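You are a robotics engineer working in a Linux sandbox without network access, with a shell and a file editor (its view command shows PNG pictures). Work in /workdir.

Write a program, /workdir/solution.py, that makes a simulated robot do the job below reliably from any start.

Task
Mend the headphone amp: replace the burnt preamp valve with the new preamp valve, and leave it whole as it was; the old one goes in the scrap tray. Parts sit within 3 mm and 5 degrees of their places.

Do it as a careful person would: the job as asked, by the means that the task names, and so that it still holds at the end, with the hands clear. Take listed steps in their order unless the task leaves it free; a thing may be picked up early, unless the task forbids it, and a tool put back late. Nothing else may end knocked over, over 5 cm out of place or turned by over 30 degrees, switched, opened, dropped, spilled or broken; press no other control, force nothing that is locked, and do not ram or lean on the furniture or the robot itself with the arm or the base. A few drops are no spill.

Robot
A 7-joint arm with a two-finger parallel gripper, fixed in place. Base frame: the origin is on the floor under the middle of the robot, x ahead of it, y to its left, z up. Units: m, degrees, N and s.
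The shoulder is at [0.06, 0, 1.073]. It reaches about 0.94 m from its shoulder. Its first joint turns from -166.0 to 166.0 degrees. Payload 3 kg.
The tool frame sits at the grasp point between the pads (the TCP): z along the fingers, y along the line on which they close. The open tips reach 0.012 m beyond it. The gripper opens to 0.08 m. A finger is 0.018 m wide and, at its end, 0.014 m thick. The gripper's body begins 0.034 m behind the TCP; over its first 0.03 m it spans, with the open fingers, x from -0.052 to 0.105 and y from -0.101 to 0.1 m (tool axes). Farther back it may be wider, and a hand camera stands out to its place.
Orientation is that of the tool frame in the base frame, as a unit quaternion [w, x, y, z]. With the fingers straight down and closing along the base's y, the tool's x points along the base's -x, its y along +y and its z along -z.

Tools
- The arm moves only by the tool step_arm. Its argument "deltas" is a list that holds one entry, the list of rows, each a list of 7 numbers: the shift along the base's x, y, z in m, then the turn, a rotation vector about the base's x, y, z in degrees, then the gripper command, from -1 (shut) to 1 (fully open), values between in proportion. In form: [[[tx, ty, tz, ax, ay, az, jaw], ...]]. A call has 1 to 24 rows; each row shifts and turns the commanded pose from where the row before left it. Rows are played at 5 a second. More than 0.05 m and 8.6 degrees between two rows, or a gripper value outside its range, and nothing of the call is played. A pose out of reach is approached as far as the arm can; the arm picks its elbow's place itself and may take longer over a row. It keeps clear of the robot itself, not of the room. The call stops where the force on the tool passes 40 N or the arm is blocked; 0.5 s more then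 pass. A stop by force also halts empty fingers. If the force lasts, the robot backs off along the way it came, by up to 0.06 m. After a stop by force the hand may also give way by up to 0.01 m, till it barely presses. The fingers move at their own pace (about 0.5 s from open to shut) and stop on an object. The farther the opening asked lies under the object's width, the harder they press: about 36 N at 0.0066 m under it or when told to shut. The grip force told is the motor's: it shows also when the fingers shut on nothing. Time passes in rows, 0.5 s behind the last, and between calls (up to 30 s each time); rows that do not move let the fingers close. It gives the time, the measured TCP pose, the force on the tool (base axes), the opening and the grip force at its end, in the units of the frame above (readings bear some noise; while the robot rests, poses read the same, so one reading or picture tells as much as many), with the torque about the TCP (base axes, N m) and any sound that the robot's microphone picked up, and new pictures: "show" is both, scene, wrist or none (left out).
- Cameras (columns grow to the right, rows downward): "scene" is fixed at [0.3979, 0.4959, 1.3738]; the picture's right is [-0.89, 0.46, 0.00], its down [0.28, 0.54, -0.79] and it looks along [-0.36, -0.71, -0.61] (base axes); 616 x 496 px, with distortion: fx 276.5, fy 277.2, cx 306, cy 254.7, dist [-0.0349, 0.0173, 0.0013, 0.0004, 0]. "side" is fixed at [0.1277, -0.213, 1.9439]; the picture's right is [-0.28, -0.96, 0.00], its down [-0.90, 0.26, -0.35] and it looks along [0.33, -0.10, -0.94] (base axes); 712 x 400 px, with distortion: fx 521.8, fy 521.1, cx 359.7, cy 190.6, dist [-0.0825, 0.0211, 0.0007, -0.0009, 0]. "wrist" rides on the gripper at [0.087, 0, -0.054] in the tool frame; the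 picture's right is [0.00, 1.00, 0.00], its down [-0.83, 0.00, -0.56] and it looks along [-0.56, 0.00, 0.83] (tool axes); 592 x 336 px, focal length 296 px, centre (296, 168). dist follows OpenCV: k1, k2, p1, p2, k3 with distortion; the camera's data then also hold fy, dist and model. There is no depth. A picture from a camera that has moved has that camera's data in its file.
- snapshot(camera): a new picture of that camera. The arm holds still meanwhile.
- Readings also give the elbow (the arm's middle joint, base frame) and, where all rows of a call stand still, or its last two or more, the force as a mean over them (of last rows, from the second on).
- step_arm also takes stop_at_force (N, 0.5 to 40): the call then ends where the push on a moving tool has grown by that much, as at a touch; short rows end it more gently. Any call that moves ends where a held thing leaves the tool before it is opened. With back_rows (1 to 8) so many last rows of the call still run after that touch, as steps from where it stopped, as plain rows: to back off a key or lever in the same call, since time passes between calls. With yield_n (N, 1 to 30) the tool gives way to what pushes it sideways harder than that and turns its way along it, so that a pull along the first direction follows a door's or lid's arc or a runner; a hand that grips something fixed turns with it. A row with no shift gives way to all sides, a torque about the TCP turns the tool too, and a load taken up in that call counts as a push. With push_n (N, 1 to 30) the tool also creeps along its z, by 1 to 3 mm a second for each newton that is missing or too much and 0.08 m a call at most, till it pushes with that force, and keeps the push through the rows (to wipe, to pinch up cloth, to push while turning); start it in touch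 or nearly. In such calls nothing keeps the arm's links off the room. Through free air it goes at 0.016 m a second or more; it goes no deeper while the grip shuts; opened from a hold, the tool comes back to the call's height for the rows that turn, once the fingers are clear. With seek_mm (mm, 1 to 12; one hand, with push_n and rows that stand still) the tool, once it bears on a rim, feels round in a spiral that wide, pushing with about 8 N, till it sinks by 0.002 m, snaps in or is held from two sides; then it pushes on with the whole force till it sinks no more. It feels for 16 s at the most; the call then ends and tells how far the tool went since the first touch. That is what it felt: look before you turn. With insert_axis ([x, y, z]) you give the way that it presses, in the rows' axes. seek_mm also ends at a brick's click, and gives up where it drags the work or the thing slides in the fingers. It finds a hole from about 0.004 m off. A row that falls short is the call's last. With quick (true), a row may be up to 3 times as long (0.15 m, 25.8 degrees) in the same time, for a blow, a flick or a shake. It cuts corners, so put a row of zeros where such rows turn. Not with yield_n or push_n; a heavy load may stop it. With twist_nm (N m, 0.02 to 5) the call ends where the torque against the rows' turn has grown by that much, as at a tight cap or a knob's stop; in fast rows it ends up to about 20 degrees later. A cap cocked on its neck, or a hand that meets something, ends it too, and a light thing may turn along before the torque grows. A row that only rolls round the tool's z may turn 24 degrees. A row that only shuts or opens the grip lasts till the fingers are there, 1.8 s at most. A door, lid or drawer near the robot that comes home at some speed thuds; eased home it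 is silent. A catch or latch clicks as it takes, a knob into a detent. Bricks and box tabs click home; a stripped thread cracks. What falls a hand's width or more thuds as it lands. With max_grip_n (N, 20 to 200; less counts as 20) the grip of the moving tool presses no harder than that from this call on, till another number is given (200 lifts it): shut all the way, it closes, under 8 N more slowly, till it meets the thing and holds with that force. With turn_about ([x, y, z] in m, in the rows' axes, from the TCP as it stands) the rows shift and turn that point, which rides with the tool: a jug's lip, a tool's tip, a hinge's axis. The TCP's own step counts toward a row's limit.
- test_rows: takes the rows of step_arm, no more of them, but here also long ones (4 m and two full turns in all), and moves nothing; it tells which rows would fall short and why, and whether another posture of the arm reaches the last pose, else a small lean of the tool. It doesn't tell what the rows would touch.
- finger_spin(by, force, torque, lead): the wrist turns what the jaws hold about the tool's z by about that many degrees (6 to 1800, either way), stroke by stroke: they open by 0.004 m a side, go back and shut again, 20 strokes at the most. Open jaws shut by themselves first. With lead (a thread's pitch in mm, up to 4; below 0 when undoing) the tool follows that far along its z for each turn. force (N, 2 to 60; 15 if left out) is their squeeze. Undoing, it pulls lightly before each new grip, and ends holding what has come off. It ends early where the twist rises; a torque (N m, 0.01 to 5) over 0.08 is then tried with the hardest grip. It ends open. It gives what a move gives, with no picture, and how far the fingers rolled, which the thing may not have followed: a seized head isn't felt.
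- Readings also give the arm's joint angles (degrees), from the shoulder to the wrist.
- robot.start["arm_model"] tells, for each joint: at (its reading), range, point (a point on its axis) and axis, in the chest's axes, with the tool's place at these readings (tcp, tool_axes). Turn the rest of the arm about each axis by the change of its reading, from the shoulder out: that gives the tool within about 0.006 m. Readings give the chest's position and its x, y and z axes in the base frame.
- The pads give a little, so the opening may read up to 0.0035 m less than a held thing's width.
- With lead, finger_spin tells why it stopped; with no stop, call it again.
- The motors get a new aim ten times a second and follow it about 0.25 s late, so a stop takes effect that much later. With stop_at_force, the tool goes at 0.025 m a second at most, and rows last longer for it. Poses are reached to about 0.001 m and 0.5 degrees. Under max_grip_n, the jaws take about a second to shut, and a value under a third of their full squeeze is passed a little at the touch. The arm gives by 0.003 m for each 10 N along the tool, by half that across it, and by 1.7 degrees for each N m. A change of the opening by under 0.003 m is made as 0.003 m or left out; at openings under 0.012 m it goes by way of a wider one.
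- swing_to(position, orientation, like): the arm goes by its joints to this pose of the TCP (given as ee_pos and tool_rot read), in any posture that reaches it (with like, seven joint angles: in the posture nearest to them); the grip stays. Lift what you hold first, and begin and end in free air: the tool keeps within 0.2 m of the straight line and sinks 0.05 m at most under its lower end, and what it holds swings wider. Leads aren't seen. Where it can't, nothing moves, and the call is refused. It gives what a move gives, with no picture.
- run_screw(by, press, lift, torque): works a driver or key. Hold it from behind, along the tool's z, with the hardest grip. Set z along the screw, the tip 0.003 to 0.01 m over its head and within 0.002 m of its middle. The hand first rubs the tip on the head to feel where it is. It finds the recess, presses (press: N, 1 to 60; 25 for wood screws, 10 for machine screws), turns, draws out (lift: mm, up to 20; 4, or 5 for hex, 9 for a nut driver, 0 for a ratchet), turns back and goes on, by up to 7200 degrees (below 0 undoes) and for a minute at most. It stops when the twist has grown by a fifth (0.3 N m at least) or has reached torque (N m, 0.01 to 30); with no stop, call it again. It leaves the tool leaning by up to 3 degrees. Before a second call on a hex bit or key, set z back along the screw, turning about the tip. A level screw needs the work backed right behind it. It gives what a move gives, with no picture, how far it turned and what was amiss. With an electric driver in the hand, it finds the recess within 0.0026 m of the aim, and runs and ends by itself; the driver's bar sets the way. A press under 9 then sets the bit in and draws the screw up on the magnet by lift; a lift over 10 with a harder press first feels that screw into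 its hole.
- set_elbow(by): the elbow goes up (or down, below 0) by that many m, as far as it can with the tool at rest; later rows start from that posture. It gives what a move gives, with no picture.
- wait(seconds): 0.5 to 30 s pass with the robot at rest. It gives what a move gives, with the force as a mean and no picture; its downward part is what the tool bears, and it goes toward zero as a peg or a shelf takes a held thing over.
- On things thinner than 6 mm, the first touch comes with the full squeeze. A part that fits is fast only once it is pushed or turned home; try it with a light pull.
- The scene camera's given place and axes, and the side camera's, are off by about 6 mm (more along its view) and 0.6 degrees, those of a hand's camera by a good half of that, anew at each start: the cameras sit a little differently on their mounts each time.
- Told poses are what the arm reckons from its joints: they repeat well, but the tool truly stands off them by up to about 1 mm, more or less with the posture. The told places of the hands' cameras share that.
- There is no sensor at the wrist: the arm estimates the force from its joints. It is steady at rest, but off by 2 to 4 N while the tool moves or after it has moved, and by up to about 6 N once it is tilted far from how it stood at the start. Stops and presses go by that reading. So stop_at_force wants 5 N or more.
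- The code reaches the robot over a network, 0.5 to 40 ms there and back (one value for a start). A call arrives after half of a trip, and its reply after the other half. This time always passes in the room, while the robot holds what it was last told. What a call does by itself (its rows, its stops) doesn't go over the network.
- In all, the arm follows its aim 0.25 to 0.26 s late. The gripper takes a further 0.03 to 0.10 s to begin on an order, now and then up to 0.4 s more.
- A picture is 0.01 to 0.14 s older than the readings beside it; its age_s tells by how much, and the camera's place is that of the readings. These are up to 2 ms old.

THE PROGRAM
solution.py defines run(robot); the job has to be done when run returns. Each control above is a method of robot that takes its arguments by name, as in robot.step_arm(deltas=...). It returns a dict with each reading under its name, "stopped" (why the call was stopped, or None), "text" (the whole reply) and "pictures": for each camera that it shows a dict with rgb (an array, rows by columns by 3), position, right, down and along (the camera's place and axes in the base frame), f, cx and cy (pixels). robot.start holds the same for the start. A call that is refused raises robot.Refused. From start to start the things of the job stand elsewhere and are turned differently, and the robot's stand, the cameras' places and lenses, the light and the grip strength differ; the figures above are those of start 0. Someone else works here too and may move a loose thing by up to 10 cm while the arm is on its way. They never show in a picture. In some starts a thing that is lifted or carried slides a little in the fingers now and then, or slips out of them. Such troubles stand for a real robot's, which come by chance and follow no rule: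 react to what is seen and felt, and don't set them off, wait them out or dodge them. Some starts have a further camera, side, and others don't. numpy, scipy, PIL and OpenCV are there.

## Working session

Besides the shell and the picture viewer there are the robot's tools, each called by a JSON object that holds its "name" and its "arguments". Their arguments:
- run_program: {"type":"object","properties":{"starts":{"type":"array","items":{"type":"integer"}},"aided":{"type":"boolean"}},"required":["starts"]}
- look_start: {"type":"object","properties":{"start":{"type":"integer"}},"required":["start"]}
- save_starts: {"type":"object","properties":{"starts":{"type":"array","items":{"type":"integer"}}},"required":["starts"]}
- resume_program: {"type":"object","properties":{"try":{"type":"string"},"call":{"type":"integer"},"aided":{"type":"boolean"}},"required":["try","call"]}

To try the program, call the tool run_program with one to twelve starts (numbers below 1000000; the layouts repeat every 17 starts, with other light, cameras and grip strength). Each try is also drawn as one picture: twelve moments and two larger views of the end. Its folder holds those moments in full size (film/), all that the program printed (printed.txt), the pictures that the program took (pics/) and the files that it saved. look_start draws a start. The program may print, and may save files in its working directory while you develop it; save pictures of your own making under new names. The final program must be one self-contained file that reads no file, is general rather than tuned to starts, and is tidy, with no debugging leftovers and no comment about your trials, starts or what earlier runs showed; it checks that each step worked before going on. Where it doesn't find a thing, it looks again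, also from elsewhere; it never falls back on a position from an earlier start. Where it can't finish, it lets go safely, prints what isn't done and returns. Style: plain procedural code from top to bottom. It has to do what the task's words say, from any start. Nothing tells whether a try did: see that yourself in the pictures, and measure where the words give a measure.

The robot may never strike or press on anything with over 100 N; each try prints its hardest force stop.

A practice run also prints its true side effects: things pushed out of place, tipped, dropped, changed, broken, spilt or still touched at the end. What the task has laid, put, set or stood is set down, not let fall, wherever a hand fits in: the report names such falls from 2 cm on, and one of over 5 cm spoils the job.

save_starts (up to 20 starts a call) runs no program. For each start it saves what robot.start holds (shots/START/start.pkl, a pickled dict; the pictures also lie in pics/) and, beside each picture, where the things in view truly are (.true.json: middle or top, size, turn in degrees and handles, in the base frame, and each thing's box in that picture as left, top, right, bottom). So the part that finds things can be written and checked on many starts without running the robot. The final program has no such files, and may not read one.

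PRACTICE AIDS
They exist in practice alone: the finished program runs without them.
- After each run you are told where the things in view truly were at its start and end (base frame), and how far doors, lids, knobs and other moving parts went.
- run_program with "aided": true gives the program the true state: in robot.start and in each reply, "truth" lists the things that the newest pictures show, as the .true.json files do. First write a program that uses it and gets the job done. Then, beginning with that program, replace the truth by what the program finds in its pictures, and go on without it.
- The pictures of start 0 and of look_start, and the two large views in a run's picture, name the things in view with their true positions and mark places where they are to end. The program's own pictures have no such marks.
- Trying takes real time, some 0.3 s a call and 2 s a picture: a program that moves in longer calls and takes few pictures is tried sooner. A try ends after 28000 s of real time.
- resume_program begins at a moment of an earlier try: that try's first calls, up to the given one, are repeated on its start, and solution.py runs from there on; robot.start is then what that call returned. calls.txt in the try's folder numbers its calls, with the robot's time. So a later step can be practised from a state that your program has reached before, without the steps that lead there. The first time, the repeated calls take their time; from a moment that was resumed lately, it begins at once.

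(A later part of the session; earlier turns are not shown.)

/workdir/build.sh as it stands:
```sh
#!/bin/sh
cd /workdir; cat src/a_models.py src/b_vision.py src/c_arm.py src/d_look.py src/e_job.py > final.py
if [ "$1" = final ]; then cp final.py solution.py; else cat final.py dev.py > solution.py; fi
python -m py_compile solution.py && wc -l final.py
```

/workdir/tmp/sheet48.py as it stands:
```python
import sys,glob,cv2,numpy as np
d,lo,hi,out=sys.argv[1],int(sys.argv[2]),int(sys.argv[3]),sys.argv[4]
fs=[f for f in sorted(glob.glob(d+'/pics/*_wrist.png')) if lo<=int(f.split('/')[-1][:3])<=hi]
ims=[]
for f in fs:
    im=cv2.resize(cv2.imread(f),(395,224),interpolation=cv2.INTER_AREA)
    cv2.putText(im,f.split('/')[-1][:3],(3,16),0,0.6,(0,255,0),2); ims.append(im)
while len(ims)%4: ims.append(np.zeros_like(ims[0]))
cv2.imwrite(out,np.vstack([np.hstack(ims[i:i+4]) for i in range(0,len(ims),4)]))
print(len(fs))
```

{"name": "run_program", "arguments": {"starts": [89,94,95,96,97,98,99,100,101]}}

```text
start 89: the program ran to its end; ended at 497 s after 269 calls; force stops 0; side effects: none; picture: runs/035_start89/film.png
truly, at the start (base frame, m): headphone amp middle [0.595, -0.452, 0.786], turned -155.0 degrees; valve shield middle [0.587, -0.433, 0.823], turned -155.0 degrees; valve guard middle [0.587, -0.433, 0.845], turned -155.0 degrees; power valve middle [0.634, -0.411, 0.829], turned -155.0 degrees; power valve middle [0.54, -0.456, 0.829], turned -155.0 degrees; new preamp valve middle [0.546, -0.18, 0.75], turned -102.0 degrees; scrap tray inside top [0.61, 0.04, 0.744], turned -80.0 degrees; valve board middle [0.58, -0.09, 0.749], turned -90.0 degrees
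truly, at the end (base frame, m): headphone amp middle [0.595, -0.452, 0.786], turned -155.0 degrees; valve shield middle [0.586, -0.434, 0.823], turned -154.0 degrees; valve guard middle [0.586, -0.434, 0.845], turned -155.0 degrees; power valve middle [0.634, -0.411, 0.829], turned -155.0 degrees; power valve middle [0.54, -0.456, 0.829], turned -155.0 degrees; new preamp valve middle [0.587, -0.433, 0.821], turned 3.0 degrees; burnt preamp valve middle [0.612, 0.047, 0.754], turned -167.0 degrees; scrap tray inside top [0.61, 0.04, 0.744], turned -80.0 degrees; teal band t-shirt middle [0.863, -0.521, 0.772], its own corners (two of the hem, then the upper outer ends) [[0.784, -0.525, 0.741], [0.856, -0.517, 0.741], [0.912, -0.619, 0.741], [0.808, -0.444, 0.741]], the middle of its top edge [0.947, -0.543, 0.745], 21% lying open; valve board middle [0.58, -0.09, 0.749], turned -90.0 degrees; jacket middle [1.002, -0.317, 1.23], turned -85.0 degrees
truly, parts that move: kitchen scale tare button slides from 0 (shut) to 2 (open) mm: -0 at the start, -0 to -0 on the way, -0 at the end; toaster browning dial turns from 0 (shut) to 250 (open) degrees: 100 at the start, 100 to 100 on the way, 100 at the end; toaster cancel button slides from 0 (shut) to 2 (open) mm: -0 at the start, -0 to -0 on the way, -0 at the end; toaster lever slides from 0 (shut) to 76 (open) mm: -0 at the start, -0 to -0 on the way, -0 at the end; heated propagator lamp switch turns from 0 (shut) to 48 (open) degrees: -0 at the start, -0 to -0 on the way, -0 at the end
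The amp is mended.

start 94: the program ran to its end; ended at 589 s after 304 calls; force stops 0; side effects: none; picture: runs/035_start94/film.png
truly, at the start (base frame, m): headphone amp middle [0.74, -0.005, 0.786], turned -11.0 degrees; valve shield middle [0.737, -0.026, 0.823], turned -11.0 degrees; valve guard middle [0.737, -0.026, 0.845], turned -11.0 degrees; power valve middle [0.686, -0.016, 0.829], turned -11.0 degrees; power valve middle [0.788, -0.035, 0.829], turned -11.0 degrees; new preamp valve middle [0.581, 0.34, 0.756], turned 132.0 degrees; scrap tray inside top [0.505, 0.424, 0.744], turned -35.0 degrees
truly, at the end (base frame, m): headphone amp middle [0.74, -0.005, 0.786], turned -11.0 degrees; valve shield middle [0.737, -0.025, 0.823], turned -12.0 degrees; valve guard middle [0.737, -0.025, 0.845], turned -11.0 degrees; power valve middle [0.686, -0.016, 0.829], turned -11.0 degrees; power valve middle [0.788, -0.035, 0.829], turned -11.0 degrees; new preamp valve middle [0.738, -0.025, 0.822], turned -132.0 degrees; burnt preamp valve middle [0.504, 0.426, 0.754], turned 58.0 degrees; scrap tray inside top [0.505, 0.424, 0.744], turned -35.0 degrees; cress seedling middle [0.863, -0.438, 0.913], turned 125.0 degrees
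truly, parts that move: kitchen scale tare button slides from 0 (shut) to 2 (open) mm: -0 at the start, -0 to -0 on the way, -0 at the end; heated propagator lamp switch turns from 0 (shut) to 48 (open) degrees: -0 at the start, -0 to -0 on the way, -0 at the end
The amp is mended.

start 95: the program ran to its end; ended at 579 s after 302 calls; force stops 0; side effects: none; picture: runs/035_start95/film.png
truly, at the start (base frame, m): headphone amp middle [0.829, 0.112, 0.786], turned -17.0 degrees; valve shield middle [0.823, 0.093, 0.823], turned -17.0 degrees; valve guard middle [0.823, 0.093, 0.845], turned -17.0 degrees; power valve middle [0.773, 0.108, 0.829], turned -17.0 degrees; power valve middle [0.873, 0.077, 0.829], turned -17.0 degrees; new preamp valve middle [0.573, 0.343, 0.757], turned 146.0 degrees; scrap tray inside top [0.474, 0.451, 0.744], turned -43.0 degrees
truly, at the end (base frame, m): headphone amp middle [0.829, 0.112, 0.786], turned -17.0 degrees; valve shield middle [0.824, 0.092, 0.823], turned -18.0 degrees; valve guard middle [0.823, 0.093, 0.845], turned -17.0 degrees; power valve middle [0.773, 0.108, 0.829], turned -17.0 degrees; power valve middle [0.873, 0.077, 0.829], turned -17.0 degrees; new preamp valve middle [0.823, 0.093, 0.821], turned 141.0 degrees; burnt preamp valve middle [0.472, 0.454, 0.754], turned 63.0 degrees; scrap tray inside top [0.474, 0.451, 0.744], turned -43.0 degrees; teal band t-shirt middle [1.049, 0.242, 0.772], its own corners (two of the hem, then the upper outer ends) [[0.996, 0.183, 0.741], [1.041, 0.24, 0.741], [1.154, 0.207, 0.741], [0.956, 0.258, 0.741]], the middle of its top edge [1.124, 0.285, 0.745], 21% lying open
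truly, parts that move: kitchen scale tare button slides from 0 (shut) to 2 (open) mm: -0 at the start, -0 to -0 on the way, -0 at the end
The amp is mended.

start 96: the program ran to its end; ended at 597 s after 305 calls; force stops 0; side effects: none; picture: runs/035_start96/film.png
truly, at the start (base frame, m): headphone amp middle [0.654, -0.457, 0.786], turned -38.0 degrees; valve shield middle [0.642, -0.473, 0.823], turned -38.0 degrees; valve guard middle [0.642, -0.473, 0.845], turned -38.0 degrees; power valve middle [0.601, -0.441, 0.829], turned -38.0 degrees; power valve middle [0.682, -0.505, 0.829], turned -38.0 degrees; new preamp valve middle [0.527, -0.243, 0.756], turned -101.0 degrees; scrap tray inside top [0.564, -0.11, 0.744], turned -91.0 degrees; scrap tray middle [0.564, -0.11, 0.752], turned -91.0 degrees; kitchen scale tare button middle [0.544, 0.295, 0.899], slid to -0.0 (shut 0.0, open 0.002); valve board middle [0.582, -0.246, 0.749], turned -100.0 degrees
truly, at the end (base frame, m): headphone amp middle [0.654, -0.457, 0.786], turned -38.0 degrees; valve shield middle [0.642, -0.473, 0.823], turned -36.0 degrees; valve guard middle [0.642, -0.473, 0.845], turned -38.0 degrees; power valve middle [0.601, -0.441, 0.829], turned -38.0 degrees; power valve middle [0.682, -0.505, 0.829], turned -38.0 degrees; new preamp valve middle [0.642, -0.474, 0.821], turned 127.0 degrees; burnt preamp valve middle [0.567, -0.106, 0.754], turned 4.0 degrees; scrap tray inside top [0.564, -0.11, 0.744], turned -91.0 degrees; jacket middle [1.002, -0.467, 1.23], turned -85.0 degrees; teal band t-shirt middle [0.863, -0.671, 0.772], its own corners (two of the hem, then the upper outer ends) [[0.784, -0.675, 0.741], [0.856, -0.667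, 0.741], [0.912, -0.769, 0.741], [0.808, -0.594, 0.741]], the middle of its top edge [0.947, -0.693, 0.745], 21% lying open; valve board middle [0.583, -0.246, 0.749], turned -100.0 degrees
truly, parts that move: kitchen scale tare button slides from 0 (shut) to 2 (open) mm: -0 at the start, -0 to -0 on the way, -0 at the end; toaster browning dial turns from 0 (shut) to 250 (open) degrees: 100 at the start, 100 to 100 on the way, 100 at the end; toaster cancel button slides from 0 (shut) to 2 (open) mm: -0 at the start, -0 to -0 on the way, -0 at the end
The amp is mended.

start 97: the program ran to its end; ended at 597 s after 307 calls; force stops 0; side effects: none; picture: runs/035_start97/film.png
truly, at the start (base frame, m): headphone amp middle [0.738, -0.027, 0.786], turned -54.0 degrees; valve shield middle [0.721, -0.039, 0.823], turned -54.0 degrees; valve guard middle [0.721, -0.039, 0.845], turned -54.0 degrees; power valve middle [0.691, 0.003, 0.829], turned -54.0 degrees; power valve middle [0.752, -0.081, 0.829], turned -54.0 degrees; new preamp valve middle [0.579, 0.404, 0.758], turned 93.0 degrees; scrap tray inside top [0.502, 0.488, 0.744], turned -45.0 degrees; scrap tray middle [0.502, 0.488, 0.752], turned -45.0 degrees; valve board middle [0.595, 0.38, 0.749], turned -47.0 degrees
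truly, at the end (base frame, m): headphone amp middle [0.738, -0.027, 0.786], turned -54.0 degrees; valve shield middle [0.722, -0.039, 0.823], turned -55.0 degrees; valve guard middle [0.722, -0.04, 0.845], turned -54.0 degrees; power valve middle [0.691, 0.003, 0.829], turned -54.0 degrees; power valve middle [0.752, -0.081, 0.829], turned -54.0 degrees; new preamp valve middle [0.722, -0.04, 0.821], turned 165.0 degrees; burnt preamp valve middle [0.499, 0.49, 0.754], turned 46.0 degrees; scrap tray inside top [0.502, 0.488, 0.744], turned -45.0 degrees; cress seedling middle [0.863, -0.368, 0.913], turned 125.0 degrees; heated propagator warmth selector middle [1.075, -0.298, 0.894], turned to 0.0 degrees (shut 0.0, open 150.0); heated propagator lamp switch middle [1.127, -0.236, 0.885], turned to -0.0 degrees (shut 0.0, open 48.0)
truly, parts that move: kitchen scale tare button slides from 0 (shut) to 2 (open) mm: -0 at the start, -0 to -0 on the way, -0 at the end; heated propagator warmth selector turns from 0 (shut) to 150 (open) degrees: 0 at the start, 0 to 0 on the way, 0 at the end; heated propagator lamp switch turns from 0 (shut) to 48 (open) degrees: -0 at the start, -0 to -0 on the way, -0 at the end
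The amp is mended.

start 98: the program ran to its end; ended at 556 s after 300 calls; force stops 0; side effects: none; picture: runs/035_start98/film.png
truly, at the start (base frame, m): headphone amp middle [0.684, -0.434, 0.786], turned -94.0 degrees; valve shield middle [0.664, -0.432, 0.823], turned -94.0 degrees; valve guard middle [0.664, -0.432, 0.845], turned -94.0 degrees; power valve middle [0.667, -0.381, 0.829], turned -94.0 degrees; power valve middle [0.661, -0.484, 0.829], turned -94.0 degrees; new preamp valve middle [0.552, -0.22, 0.759], turned -178.0 degrees; burnt preamp valve middle [0.664, -0.432, 0.821], turned -94.0 degrees; scrap tray inside top [0.564, -0.057, 0.744], turned -102.0 degrees
truly, at the end (base frame, m): headphone amp middle [0.684, -0.434, 0.786], turned -94.0 degrees; valve shield middle [0.665, -0.432, 0.823], turned -96.0 degrees; valve guard middle [0.664, -0.432, 0.845], turned -94.0 degrees; power valve middle [0.667, -0.381, 0.829], turned -94.0 degrees; power valve middle [0.661, -0.484, 0.829], turned -94.0 degrees; new preamp valve middle [0.664, -0.432, 0.821], turned 145.0 degrees; burnt preamp valve middle [0.562, -0.055, 0.754], turned -165.0 degrees; scrap tray inside top [0.564, -0.057, 0.744], turned -102.0 degrees; jacket middle [1.002, -0.417, 1.23], turned -85.0 degrees; teal band t-shirt middle [0.863, -0.621, 0.772], its own corners (two of the hem, then the upper outer ends) [[0.784, -0.625, 0.741], [0.856, -0.617, 0.741], [0.912, -0.719, 0.741], [0.808, -0.544, 0.741]], the middle of its top edge [0.947, -0.643, 0.745], 21% lying open; valve board middle [0.595, -0.196, 0.749], turned -89.0 degrees
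truly, parts that move: kitchen scale tare button slides from 0 (shut) to 2 (open) mm: -0 at the start, -0 to -0 on the way, -0 at the end; toaster browning dial turns from 0 (shut) to 250 (open) degrees: 100 at the start, 100 to 100 on the way, 100 at the end; toaster cancel button slides from 0 (shut) to 2 (open) mm: -0 at the start, -0 to -0 on the way, -0 at the end; toaster lever slides from 0 (shut) to 76 (open) mm: -0 at the start, -0 to -0 on the way, -0 at the end
Setback: the valve guard is not where it was.
The amp is mended.

start 99: the program ran to its end; ended at 760 s after 398 calls; force stops 0; side effects: none; picture: runs/035_start99/film.png
truly, at the start (base frame, m): headphone amp middle [0.636, 0.301, 0.786], turned 1.0 degrees; valve shield middle [0.637, 0.281, 0.823], turned 1.0 degrees; valve guard middle [0.637, 0.281, 0.845], turned 1.0 degrees; power valve middle [0.585, 0.279, 0.829], turned 1.0 degrees; power valve middle [0.689, 0.282, 0.829], turned 1.0 degrees; new preamp valve middle [0.453, 0.409, 0.756], turned 46.0 degrees; scrap tray inside top [0.403, 0.536, 0.744], turned -54.0 degrees; valve board middle [0.474, 0.426, 0.749], turned -50.0 degrees
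truly, at the end (base frame, m): headphone amp middle [0.636, 0.301, 0.786], turned 1.0 degrees; valve shield middle [0.637, 0.281, 0.823], turned -1.0 degrees; valve guard middle [0.637, 0.281, 0.845], turned 1.0 degrees; power valve middle [0.585, 0.279, 0.829], turned 1.0 degrees; power valve middle [0.689, 0.282, 0.829], turned 1.0 degrees; new preamp valve middle [0.637, 0.281, 0.821], turned -97.0 degrees; burnt preamp valve middle [0.401, 0.54, 0.754], turned 49.0 degrees; scrap tray inside top [0.403, 0.536, 0.744], turned -54.0 degrees; valve board middle [0.474, 0.426, 0.749], turned -50.0 degrees; jacket middle [0.933, 0.555, 1.23], turned -40.0 degrees; teal band t-shirt middle [0.978, 0.313, 0.772], its own corners (two of the hem, then the upper outer ends) [[0.926, 0.254, 0.741], [0.971, 0.311, 0.741], [1.083, 0.278, 0.741], [0.885, 0.328, 0.741]], the middle of its top edge [1.054, 0.356, 0.745], 21% lying open
truly, parts that move: kitchen scale tare button slides from 0 (shut) to 2 (open) mm: -0 at the start, -0 to -0 on the way, -0 at the end
Setback: the new valve slipped out of the fingers.
Setback: the valve guard slipped out of the fingers.
Setback: the valve guard slipped out of the fingers.
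The amp is mended.

start 100: the program ran to its end; ended at 509 s after 269 calls; force stops 0; side effects: none; picture: runs/035_start100/film.png
truly, at the start (base frame, m): headphone amp middle [0.539, -0.569, 0.786], turned -150.0 degrees; valve shield middle [0.529, -0.551, 0.823], turned -150.0 degrees; valve guard middle [0.529, -0.551, 0.845], turned -150.0 degrees; power valve middle [0.574, -0.526, 0.829], turned -150.0 degrees; power valve middle [0.484, -0.577, 0.829], turned -150.0 degrees; new preamp valve middle [0.638, -0.119, 0.755], turned -137.0 degrees; burnt preamp valve middle [0.529, -0.551, 0.821], turned -150.0 degrees; scrap tray inside top [0.599, 0.042, 0.744], turned -83.0 degrees; valve board middle [0.58, -0.09, 0.749], turned -90.0 degrees
truly, at the end (base frame, m): headphone amp middle [0.539, -0.569, 0.786], turned -150.0 degrees; valve shield middle [0.529, -0.551, 0.823], turned -155.0 degrees; valve guard middle [0.529, -0.552, 0.845], turned -150.0 degrees; power valve middle [0.574, -0.526, 0.829], turned -150.0 degrees; power valve middle [0.484, -0.577, 0.829], turned -150.0 degrees; new preamp valve middle [0.529, -0.552, 0.821], turned 153.0 degrees; burnt preamp valve middle [0.601, 0.048, 0.754], turned -170.0 degrees; scrap tray inside top [0.599, 0.042, 0.744], turned -83.0 degrees; teal band t-shirt middle [0.863, -0.521, 0.772], its own corners (two of the hem, then the upper outer ends) [[0.784, -0.525, 0.741], [0.856, -0.517, 0.741], [0.912, -0.619, 0.741], [0.808, -0.444, 0.741]], the middle of its top edge [0.947, -0.543, 0.745], 21% lying open; heated propagator lamp switch middle [0.53, -0.914, 0.885], turned to -0.0 degrees (shut 0.0, open 48.0); heated propagator warmth selector middle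 [0.45, -0.921, 0.894], turned to 0.0 degrees (shut 0.0, open 150.0); cress seedling middle [0.25, -0.82, 0.913], turned 80.0 degrees
truly, parts that move: kitchen scale tare button slides from 0 (shut) to 2 (open) mm: -0 at the start, -0 to -0 on the way, -0 at the end; toaster browning dial turns from 0 (shut) to 250 (open) degrees: 100 at the start, 100 to 100 on the way, 100 at the end; heated propagator lamp switch turns from 0 (shut) to 48 (open) degrees: -0 at the start, -0 to -0 on the way, -0 at the end; heated propagator warmth selector turns from 0 (shut) to 150 (open) degrees: 0 at the start, 0 to 0 on the way, 0 at the end
The amp is mended.

start 101: the program ran to its end; ended at 637 s after 334 calls; force stops 0; side effects: none; picture: runs/035_start101/film.png
truly, at the start (base frame, m): headphone amp middle [0.76, 0.048, 0.786], turned -21.0 degrees; valve shield middle [0.752, 0.029, 0.823], turned -21.0 degrees; valve guard middle [0.752, 0.029, 0.845], turned -21.0 degrees; power valve middle [0.704, 0.047, 0.829], turned -21.0 degrees; power valve middle [0.801, 0.01, 0.829], turned -21.0 degrees; new preamp valve middle [0.689, 0.396, 0.758], turned 12.0 degrees; scrap tray inside top [0.585, 0.492, 0.744], turned -51.0 degrees
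truly, at the end (base frame, m): headphone amp middle [0.76, 0.048, 0.786], turned -21.0 degrees; valve shield middle [0.753, 0.029, 0.823], turned -20.0 degrees; valve guard middle [0.753, 0.029, 0.845], turned -21.0 degrees; power valve middle [0.704, 0.047, 0.829], turned -21.0 degrees; power valve middle [0.801, 0.01, 0.829], turned -21.0 degrees; new preamp valve middle [0.753, 0.029, 0.821], turned 148.0 degrees; burnt preamp valve middle [0.584, 0.498, 0.754], turned 42.0 degrees; scrap tray inside top [0.585, 0.492, 0.744], turned -51.0 degrees; cress seedling middle [0.933, -0.368, 0.913], turned 125.0 degrees
truly, parts that move: kitchen scale tare button slides from 0 (shut) to 2 (open) mm: -0 at the start, -0 to -0 on the way, -0 at the end
The amp is mended.
```

```bash
cd /workdir && cp final.py final_v6.py && rm -rf src_bak35 && cp -r src src_bak35 && OMP_NUM_THREADS=1 python tmp/sheet48.py runs/035_start94 130 330 tmp/m.png; sed -n 195,240p runs/035_start94/calls.txt | tr '\n' ';'; grep -h "SOUND" runs/0[12]*/log.txt | sed 's/.*SOUND//' | sort | uniq -c | sort -rn | head; grep -h -B6 "let go new" runs/028_start2[0-2]/log.txt | cut -c1-190 | tail -40
```

```text
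28
195 389.5 s swing_to;196 390.9 s step_arm;197 391.8 s step_arm;198 393.2 s step_arm;199 396.7 s swing_to;200 398.1 s step_arm;201 399.0 s step_arm;202 401.3 s step_arm;203 405.4 s swing_to;204 406.8 s step_arm;205 410.3 s step_arm;206 411.2 s step_arm;207 413.4 s step_arm;208 414.2 s step_arm;209 414.9 s step_arm;210 417.5 s step_arm;211 418.8 s step_arm;212 420.2 s step_arm;213 425.8 s step_arm;214 428.7 s step_arm;215 429.6 s step_arm;216 431.8 s step_arm;217 432.7 s step_arm;218 433.6 s step_arm;219 434.4 s step_arm;220 435.1 s step_arm;221 436.7 s step_arm;222 439.7 s step_arm;223 441.1 s step_arm;224 442.6 s step_arm;225 444.3 s step_arm;226 447.1 s swing_to;227 448.2 s step_arm;228 449.2 s step_arm;229 450.3 s step_arm;230 453.9 s swing_to;231 455.0 s step_arm;232 456.0 s step_arm;233 457.1 s step_arm;234 460.7 s swing_to;235 461.8 s step_arm;236 462.8 s step_arm;237 464.7 s step_arm;238 468.6 s swing_to;239 469.9 s step_arm;240 473.4 s step_arm;grep: runs/028_start2[0-2]/log.txt: No such file or directory
```

View /workdir/tmp/m.png

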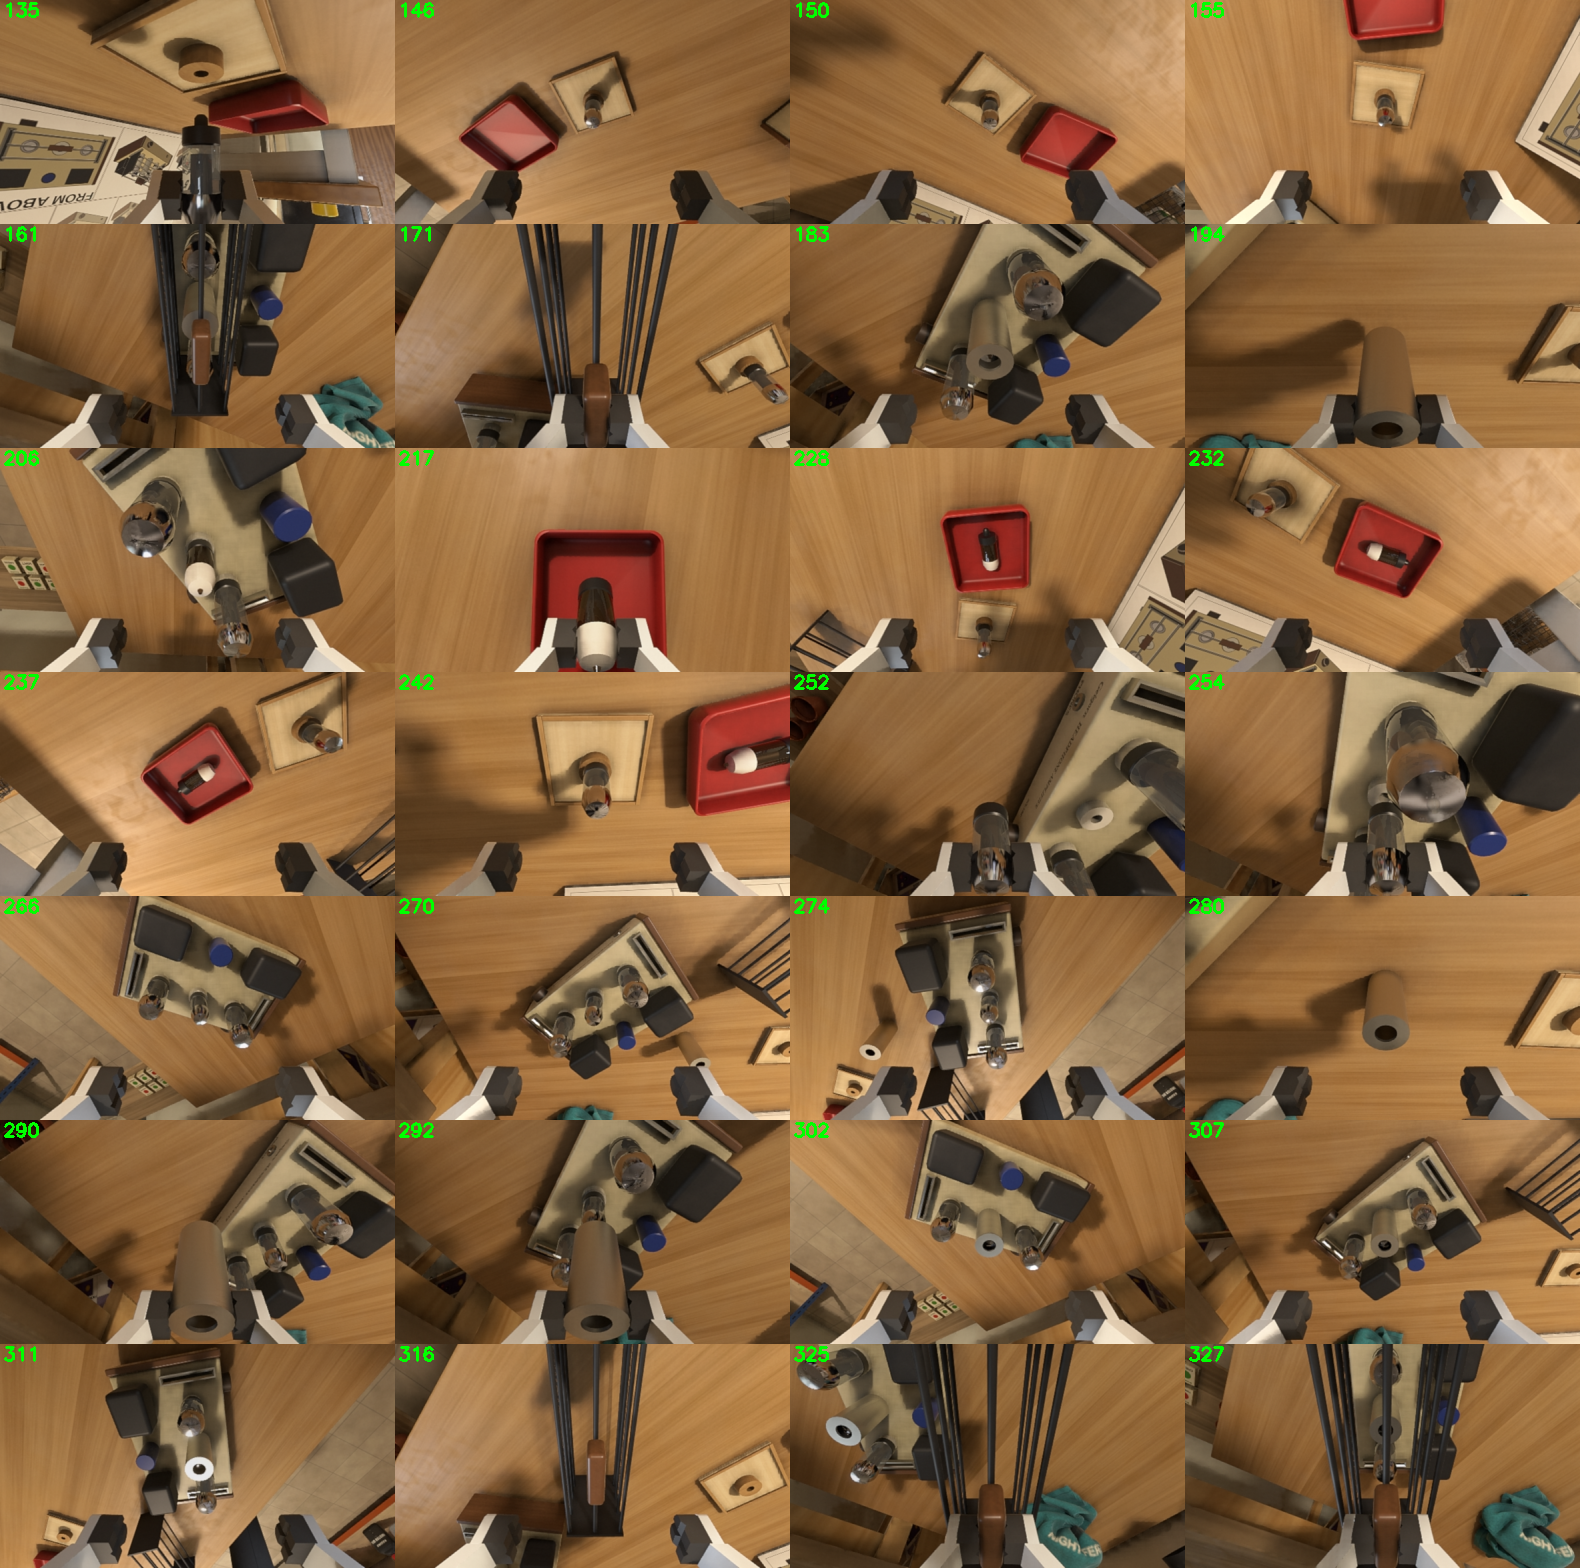

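```bash
cd /workdir && cat > solution.py <<'EOF'
def run(robot):
    r = robot.step_arm(deltas=[[[0, 0, 0, 0, 0, 0, 1.0]] * 2], show="both")
    print(r["ee_pos"], r["finger_gap"])
    for t in r["truth"]:
        if "valve" in t["name"]:
            print(t["name"], t.get("centre"), t.get("tilt"))
EOF
grep -h -A1 -B4 "let go new" runs/03[23]*/log.txt runs/02[23]*/log.txt | grep -v agree | cut -c1-200 | grep -B4 -A1 "79[0-9]\.[0-9]*\] tcp" | head -50
```

```text
--
[ 648.2 c320]   in hand new 55 0.60 [-0. -0. -0.] 0.2 err [-0.  -0.4  0.3] lean 0.3/1
[ 652.4 c324]    STOP stopped in row 6: touch z 0.8443 F [0.6, 0.2, 0.7] gap 0.0192
[ 655.3 c325]    STOP stopped in row 12: touch z 0.8371 F [1.0, 1.3, 1.9] gap 0.0192
[ 655.3 c325]   let go new foot [ 529.2 -552.5  791.4] tcp [ 529.5 -552.3  837.1] F [1.0, 1.3, 1.9] gap 0.0192 gf 29.5 J [-42  48 -10  83  11  50 -71]
[ 658.1 c327] locate new
--
--
[ 655.0 c323]   in hand new 55 0.71 [ 0.  -0.  -0.1] 0.1 err [0.  0.2 0.4] lean 0.2/0
[ 659.0 c327]    STOP stopped in row 6: touch z 0.8439 F [-1.1, -0.3, 2.2] gap 0.0194
[ 661.2 c328]    STOP stopped in row 8: touch z 0.8367 F [-1.2, -0.5, 1.9] gap 0.0197
[ 661.2 c328]   let go new foot [ 450.5 -499.5  791.4] tcp [ 450.6 -498.2  836.7] F [-1.2, -0.5, 1.9] gap 0.0197 gf 27.7 J [-44  33  -8 108   8  39  45]
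[ 664.1 c330] locate new
--
--
[ 693.2 c344]   in hand new 58 0.63 [-0. -0. -0.] -0.0 err [-0.9  0.5  0.6] lean 0.5/1
[ 696.9 c348]    STOP stopped in row 3: touch z 0.846 F [0.0, -0.4, -1.6] gap 0.0196
[ 699.3 c349]    STOP stopped in row 10: touch z 0.8375 F [2.6, -1.5, -1.5] gap 0.0196
[ 699.3 c349]   let go new foot [ 483.2 -417.   791.7] tcp [ 482.3 -415.8  837.5] F [2.6, -1.5, -1.5] gap 0.0196 gf 28.8 J [-31  28 -13 118  11  34  -1]
[ 702.4 c351] locate new
--
--
[1581.6 c749]   in hand new 136 0.63 [ 0.  0. -0.] 0.0 err [0.3 0.4 0.1] lean 0.2/0
[1586.0 c753]    STOP stopped in row 7: touch z 0.8445 F [0.0, -1.4, -0.2] gap 0.0197
[1588.4 c754]    STOP stopped in row 9: touch z 0.8377 F [1.8, -1.8, -0.4] gap 0.0197
[1588.4 c754]   let go new foot [ 642.6 -475.1  791.7] tcp [ 642.6 -475.   837.7] F [1.8, -1.8, -0.4] gap 0.0197 gf 25.5 J [-36  53  -5  73   5  54  27]
[1591.1 c756] locate new
--
--
[1022.8 c489]   in hand new 84 0.62 [-0. -0. -0.] 0.1 err [-0.8 -1.5  0.2] lean 0.2/1
[1026.5 c493]    STOP stopped in row 4: touch z 0.8463 F [0.3, 0.5, 0.0] gap 0.0192
[1029.0 c494]    STOP stopped in row 10: touch z 0.8377 F [0.8, -0.4, 1.8] gap 0.0192
[1029.0 c494]   let go new foot [ 529.6 -552.2  791.3] tcp [ 528.8 -552.2  837.7] F [0.8, -0.4, 1.8] gap 0.0192 gf 30.3 J [-42  48 -10  83   9  50 -69]
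[1031.9 c496] locate new
--
--
[ 932.2 c455]   in hand new 80 0.67 [-0. -0. -0.] 0.2 err [-0.2 -0.2 -0.3] lean 0.1/0
[ 936.3 c459]    STOP stopped in row 6: touch z 0.8445 F [-1.2, 1.1, 3.9] gap 0.0194
[ 938.5 c460]    STOP stopped in row 8: touch z 0.8372 F [-0.5, 0.6, 2.3] gap 0.0194
[ 938.5 c460]   let go new foot [ 450.8 -498.9  790.9] tcp [ 450.9 -499.1  837.2] F [-0.5, 0.6, 2.3] gap 0.0194 gf 27.9 J [-42  34 -11 108   8  39  16]
[ 941.4 c462] locate new
```

{"name": "resume_program", "arguments": {"try": "035_start94", "call": 228, "aided": true}}

```text
start 94: the program ran to its end; ended at 450 s after 1 calls; force stops 0; side effects: none; picture: runs/036_start94/film.png
truly, at the start (base frame, m): headphone amp middle [0.74, -0.005, 0.786], turned -11.0 degrees; valve shield middle [0.737, -0.026, 0.823], turned -11.0 degrees; valve guard middle [0.737, -0.026, 0.845], turned -11.0 degrees; power valve middle [0.686, -0.016, 0.829], turned -11.0 degrees; power valve middle [0.788, -0.035, 0.829], turned -11.0 degrees; new preamp valve middle [0.581, 0.34, 0.756], turned 132.0 degrees; scrap tray inside top [0.505, 0.424, 0.744], turned -35.0 degrees
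truly, at the end (base frame, m): headphone amp middle [0.74, -0.005, 0.786], turned -11.0 degrees; valve shield middle [0.716, 0.174, 0.773], turned 14.0 degrees; valve guard middle [0.511, 0.125, 0.795], turned 0.0 degrees; power valve middle [0.686, -0.016, 0.829], turned -11.0 degrees; power valve middle [0.788, -0.035, 0.829], turned -11.0 degrees; new preamp valve middle [0.738, -0.025, 0.822], turned -132.0 degrees; burnt preamp valve middle [0.504, 0.426, 0.754], turned 58.0 degrees; scrap tray inside top [0.505, 0.424, 0.744], turned -35.0 degrees; valve board middle [0.606, 0.331, 0.749], turned -48.0 degrees; teal band t-shirt middle [1.085, 0.207, 0.772], its own corners (two of the hem, then the upper outer ends) [[1.032, 0.148, 0.741], [1.077, 0.205, 0.741], [1.189, 0.172, 0.741], [0.991, 0.222, 0.741]], the middle of its top edge [1.16, 0.25, 0.745], 21% lying open
truly, parts that move: heated propagator lamp switch turns from 0 (shut) to 48 (open) degrees: -0 at the start, -0 to -0 on the way, -0 at the end
[0.731, 0.0118, 0.9666] 0.0801
valve shield [0.716, 0.174, 0.773] 0
valve guard [0.511, 0.125, 0.795] 0
power valve [0.686, -0.016, 0.829] 0
power valve [0.788, -0.035, 0.829] 0
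new preamp valve [0.738, -0.025, 0.822] 3
burnt preamp valve [0.504, 0.426, 0.754] 90
valve board [0.606, 0.331, 0.749] 0
```

```bash
cd /workdir && cat > solution.py <<'EOF'
from scipy.spatial.transform import Rotation
import numpy as np


def run(robot):
    s = robot.start
    w, *v = s["tool_rot"]
    z = Rotation.from_quat([*v, w]).as_matrix()
    print(s["ee_pos"], s["finger_gap"], s["force"], s["stopped"], "tool z", np.degrees(z[:2, 2]).round(2), "tool y", z[:2, 1].round(2))
    r = robot.snapshot(camera="wrist")
    for t in r["truth"]:
        if "new" in t["name"]:
            print(t["name"], t.get("centre"), t.get("tilt"))
EOF
```

```text
(no output)
```

{"name": "resume_program", "arguments": {"try": "035_start94", "call": 221, "aided": true}}

```text
start 94: the program ran to its end; ended at 437 s after 1 calls; force stops 0; side effects: headamp valve is still touched; picture: runs/037_start94/film.png
truly, at the start (base frame, m): headphone amp middle [0.74, -0.005, 0.786], turned -11.0 degrees; valve shield middle [0.737, -0.026, 0.823], turned -11.0 degrees; valve guard middle [0.737, -0.026, 0.845], turned -11.0 degrees; power valve middle [0.686, -0.016, 0.829], turned -11.0 degrees; power valve middle [0.788, -0.035, 0.829], turned -11.0 degrees; new preamp valve middle [0.581, 0.34, 0.756], turned 132.0 degrees; scrap tray inside top [0.505, 0.424, 0.744], turned -35.0 degrees
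truly, at the end (base frame, m): headphone amp middle [0.74, -0.005, 0.786], turned -11.0 degrees; valve shield middle [0.716, 0.174, 0.773], turned 14.0 degrees; valve guard middle [0.511, 0.125, 0.795], turned 0.0 degrees; power valve middle [0.686, -0.016, 0.829], turned -11.0 degrees; power valve middle [0.788, -0.035, 0.829], turned -11.0 degrees; new preamp valve middle [0.737, -0.025, 0.828], turned -132.0 degrees; burnt preamp valve middle [0.504, 0.426, 0.754], turned 58.0 degrees; scrap tray inside top [0.505, 0.424, 0.744], turned -35.0 degrees; valve board middle [0.606, 0.331, 0.749], turned -48.0 degrees; teal band t-shirt middle [1.085, 0.207, 0.772], its own corners (two of the hem, then the upper outer ends) [[1.032, 0.148, 0.741], [1.077, 0.205, 0.741], [1.189, 0.172, 0.741], [0.991, 0.222, 0.741]], the middle of its top edge [1.16, 0.25, 0.745], 21% lying open; cress seedling middle [0.863, -0.438, 0.913], turned 125.0 degrees
truly, parts that move: heated propagator lamp switch turns from 0 (shut) to 48 (open) degrees: -0 at the start, -0 to -0 on the way, -0 at the end
[0.7364, -0.0251, 0.8434] 0.0192 [-0.5, 0.5, 4.4] stopped in row 5: the force on the tool changed by as much as was asked; the commanded pose now lies on the row's line, as far along as the tool got tool z [ 0.01 -0.34] tool y [-0.06  1.  ]
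new preamp valve [0.737, -0.025, 0.828] 1
```

{"name": "resume_program", "arguments": {"try": "035_start94", "call": 222, "aided": true}}

```text
start 94: the program ran to its end; ended at 440 s after 1 calls; force stops 0; side effects: headamp valve is still touched; picture: runs/038_start94/film.png
truly, at the start (base frame, m): headphone amp middle [0.74, -0.005, 0.786], turned -11.0 degrees; valve shield middle [0.737, -0.026, 0.823], turned -11.0 degrees; valve guard middle [0.737, -0.026, 0.845], turned -11.0 degrees; power valve middle [0.686, -0.016, 0.829], turned -11.0 degrees; power valve middle [0.788, -0.035, 0.829], turned -11.0 degrees; new preamp valve middle [0.581, 0.34, 0.756], turned 132.0 degrees; scrap tray inside top [0.505, 0.424, 0.744], turned -35.0 degrees
truly, at the end (base frame, m): headphone amp middle [0.74, -0.005, 0.786], turned -11.0 degrees; valve shield middle [0.716, 0.174, 0.773], turned 14.0 degrees; valve guard middle [0.511, 0.125, 0.795], turned 0.0 degrees; power valve middle [0.686, -0.016, 0.829], turned -11.0 degrees; power valve middle [0.788, -0.035, 0.829], turned -11.0 degrees; new preamp valve middle [0.738, -0.025, 0.822], turned -132.0 degrees; burnt preamp valve middle [0.504, 0.426, 0.754], turned 58.0 degrees; scrap tray inside top [0.505, 0.424, 0.744], turned -35.0 degrees; valve board middle [0.606, 0.331, 0.749], turned -48.0 degrees; teal band t-shirt middle [1.085, 0.207, 0.772], its own corners (two of the hem, then the upper outer ends) [[1.032, 0.148, 0.741], [1.077, 0.205, 0.741], [1.189, 0.172, 0.741], [0.991, 0.222, 0.741]], the middle of its top edge [1.16, 0.25, 0.745], 21% lying open; cress seedling middle [0.863, -0.438, 0.913], turned 125.0 degrees
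[0.7379, -0.0252, 0.8359] 0.0192 [-0.4, 1.4, 3.4] stopped in row 12: the force on the tool changed by as much as was asked; the commanded pose now lies on the row's line, as far along as the tool got tool z [ 0.24 -0.22] tool y [-0.06  1.  ]
new preamp valve [0.738, -0.025, 0.822] 3
```

{"name": "resume_program", "arguments": {"try": "035_start94", "call": 223, "aided": true}}

```text
start 94: the program ran to its end; ended at 441 s after 1 calls; force stops 0; side effects: none; picture: runs/039_start94/film.png
truly, at the start (base frame, m): headphone amp middle [0.74, -0.005, 0.786], turned -11.0 degrees; valve shield middle [0.737, -0.026, 0.823], turned -11.0 degrees; valve guard middle [0.737, -0.026, 0.845], turned -11.0 degrees; power valve middle [0.686, -0.016, 0.829], turned -11.0 degrees; power valve middle [0.788, -0.035, 0.829], turned -11.0 degrees; new preamp valve middle [0.581, 0.34, 0.756], turned 132.0 degrees; scrap tray inside top [0.505, 0.424, 0.744], turned -35.0 degrees
truly, at the end (base frame, m): headphone amp middle [0.74, -0.005, 0.786], turned -11.0 degrees; valve shield middle [0.716, 0.174, 0.773], turned 14.0 degrees; valve guard middle [0.511, 0.125, 0.795], turned 0.0 degrees; power valve middle [0.686, -0.016, 0.829], turned -11.0 degrees; power valve middle [0.788, -0.035, 0.829], turned -11.0 degrees; new preamp valve middle [0.738, -0.025, 0.822], turned -132.0 degrees; burnt preamp valve middle [0.504, 0.426, 0.754], turned 58.0 degrees; scrap tray inside top [0.505, 0.424, 0.744], turned -35.0 degrees; valve board middle [0.606, 0.331, 0.749], turned -48.0 degrees; teal band t-shirt middle [1.085, 0.207, 0.772], its own corners (two of the hem, then the upper outer ends) [[1.032, 0.148, 0.741], [1.077, 0.205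, 0.741], [1.189, 0.172, 0.741], [0.991, 0.222, 0.741]], the middle of its top edge [1.16, 0.25, 0.745], 21% lying open; cress seedling middle [0.863, -0.438, 0.913], turned 125.0 degrees
[0.737, -0.0254, 0.8359] 0.0294 [1.5, -0.4, 0.0] None tool z [ 0.24 -0.22] tool y [-0.06  1.  ]
new preamp valve [0.738, -0.025, 0.822] 3
```

```bash
cd /workdir && ./build.sh final && cmp solution.py final_v6.py && OMP_NUM_THREADS=1 python tmp/sheet48.py runs/035_start99 105 460 tmp/m.png && python - <<'EOF'
import cv2
im=cv2.imread('/workdir/tmp/m.png'); print(im.shape); cv2.imwrite('/workdir/tmp/m.png',cv2.resize(im,None,fx=.75,fy=.75,interpolation=cv2.INTER_AREA))
EOF
```

```text
1638 final.py
55
(3136, 1580, 3)
```

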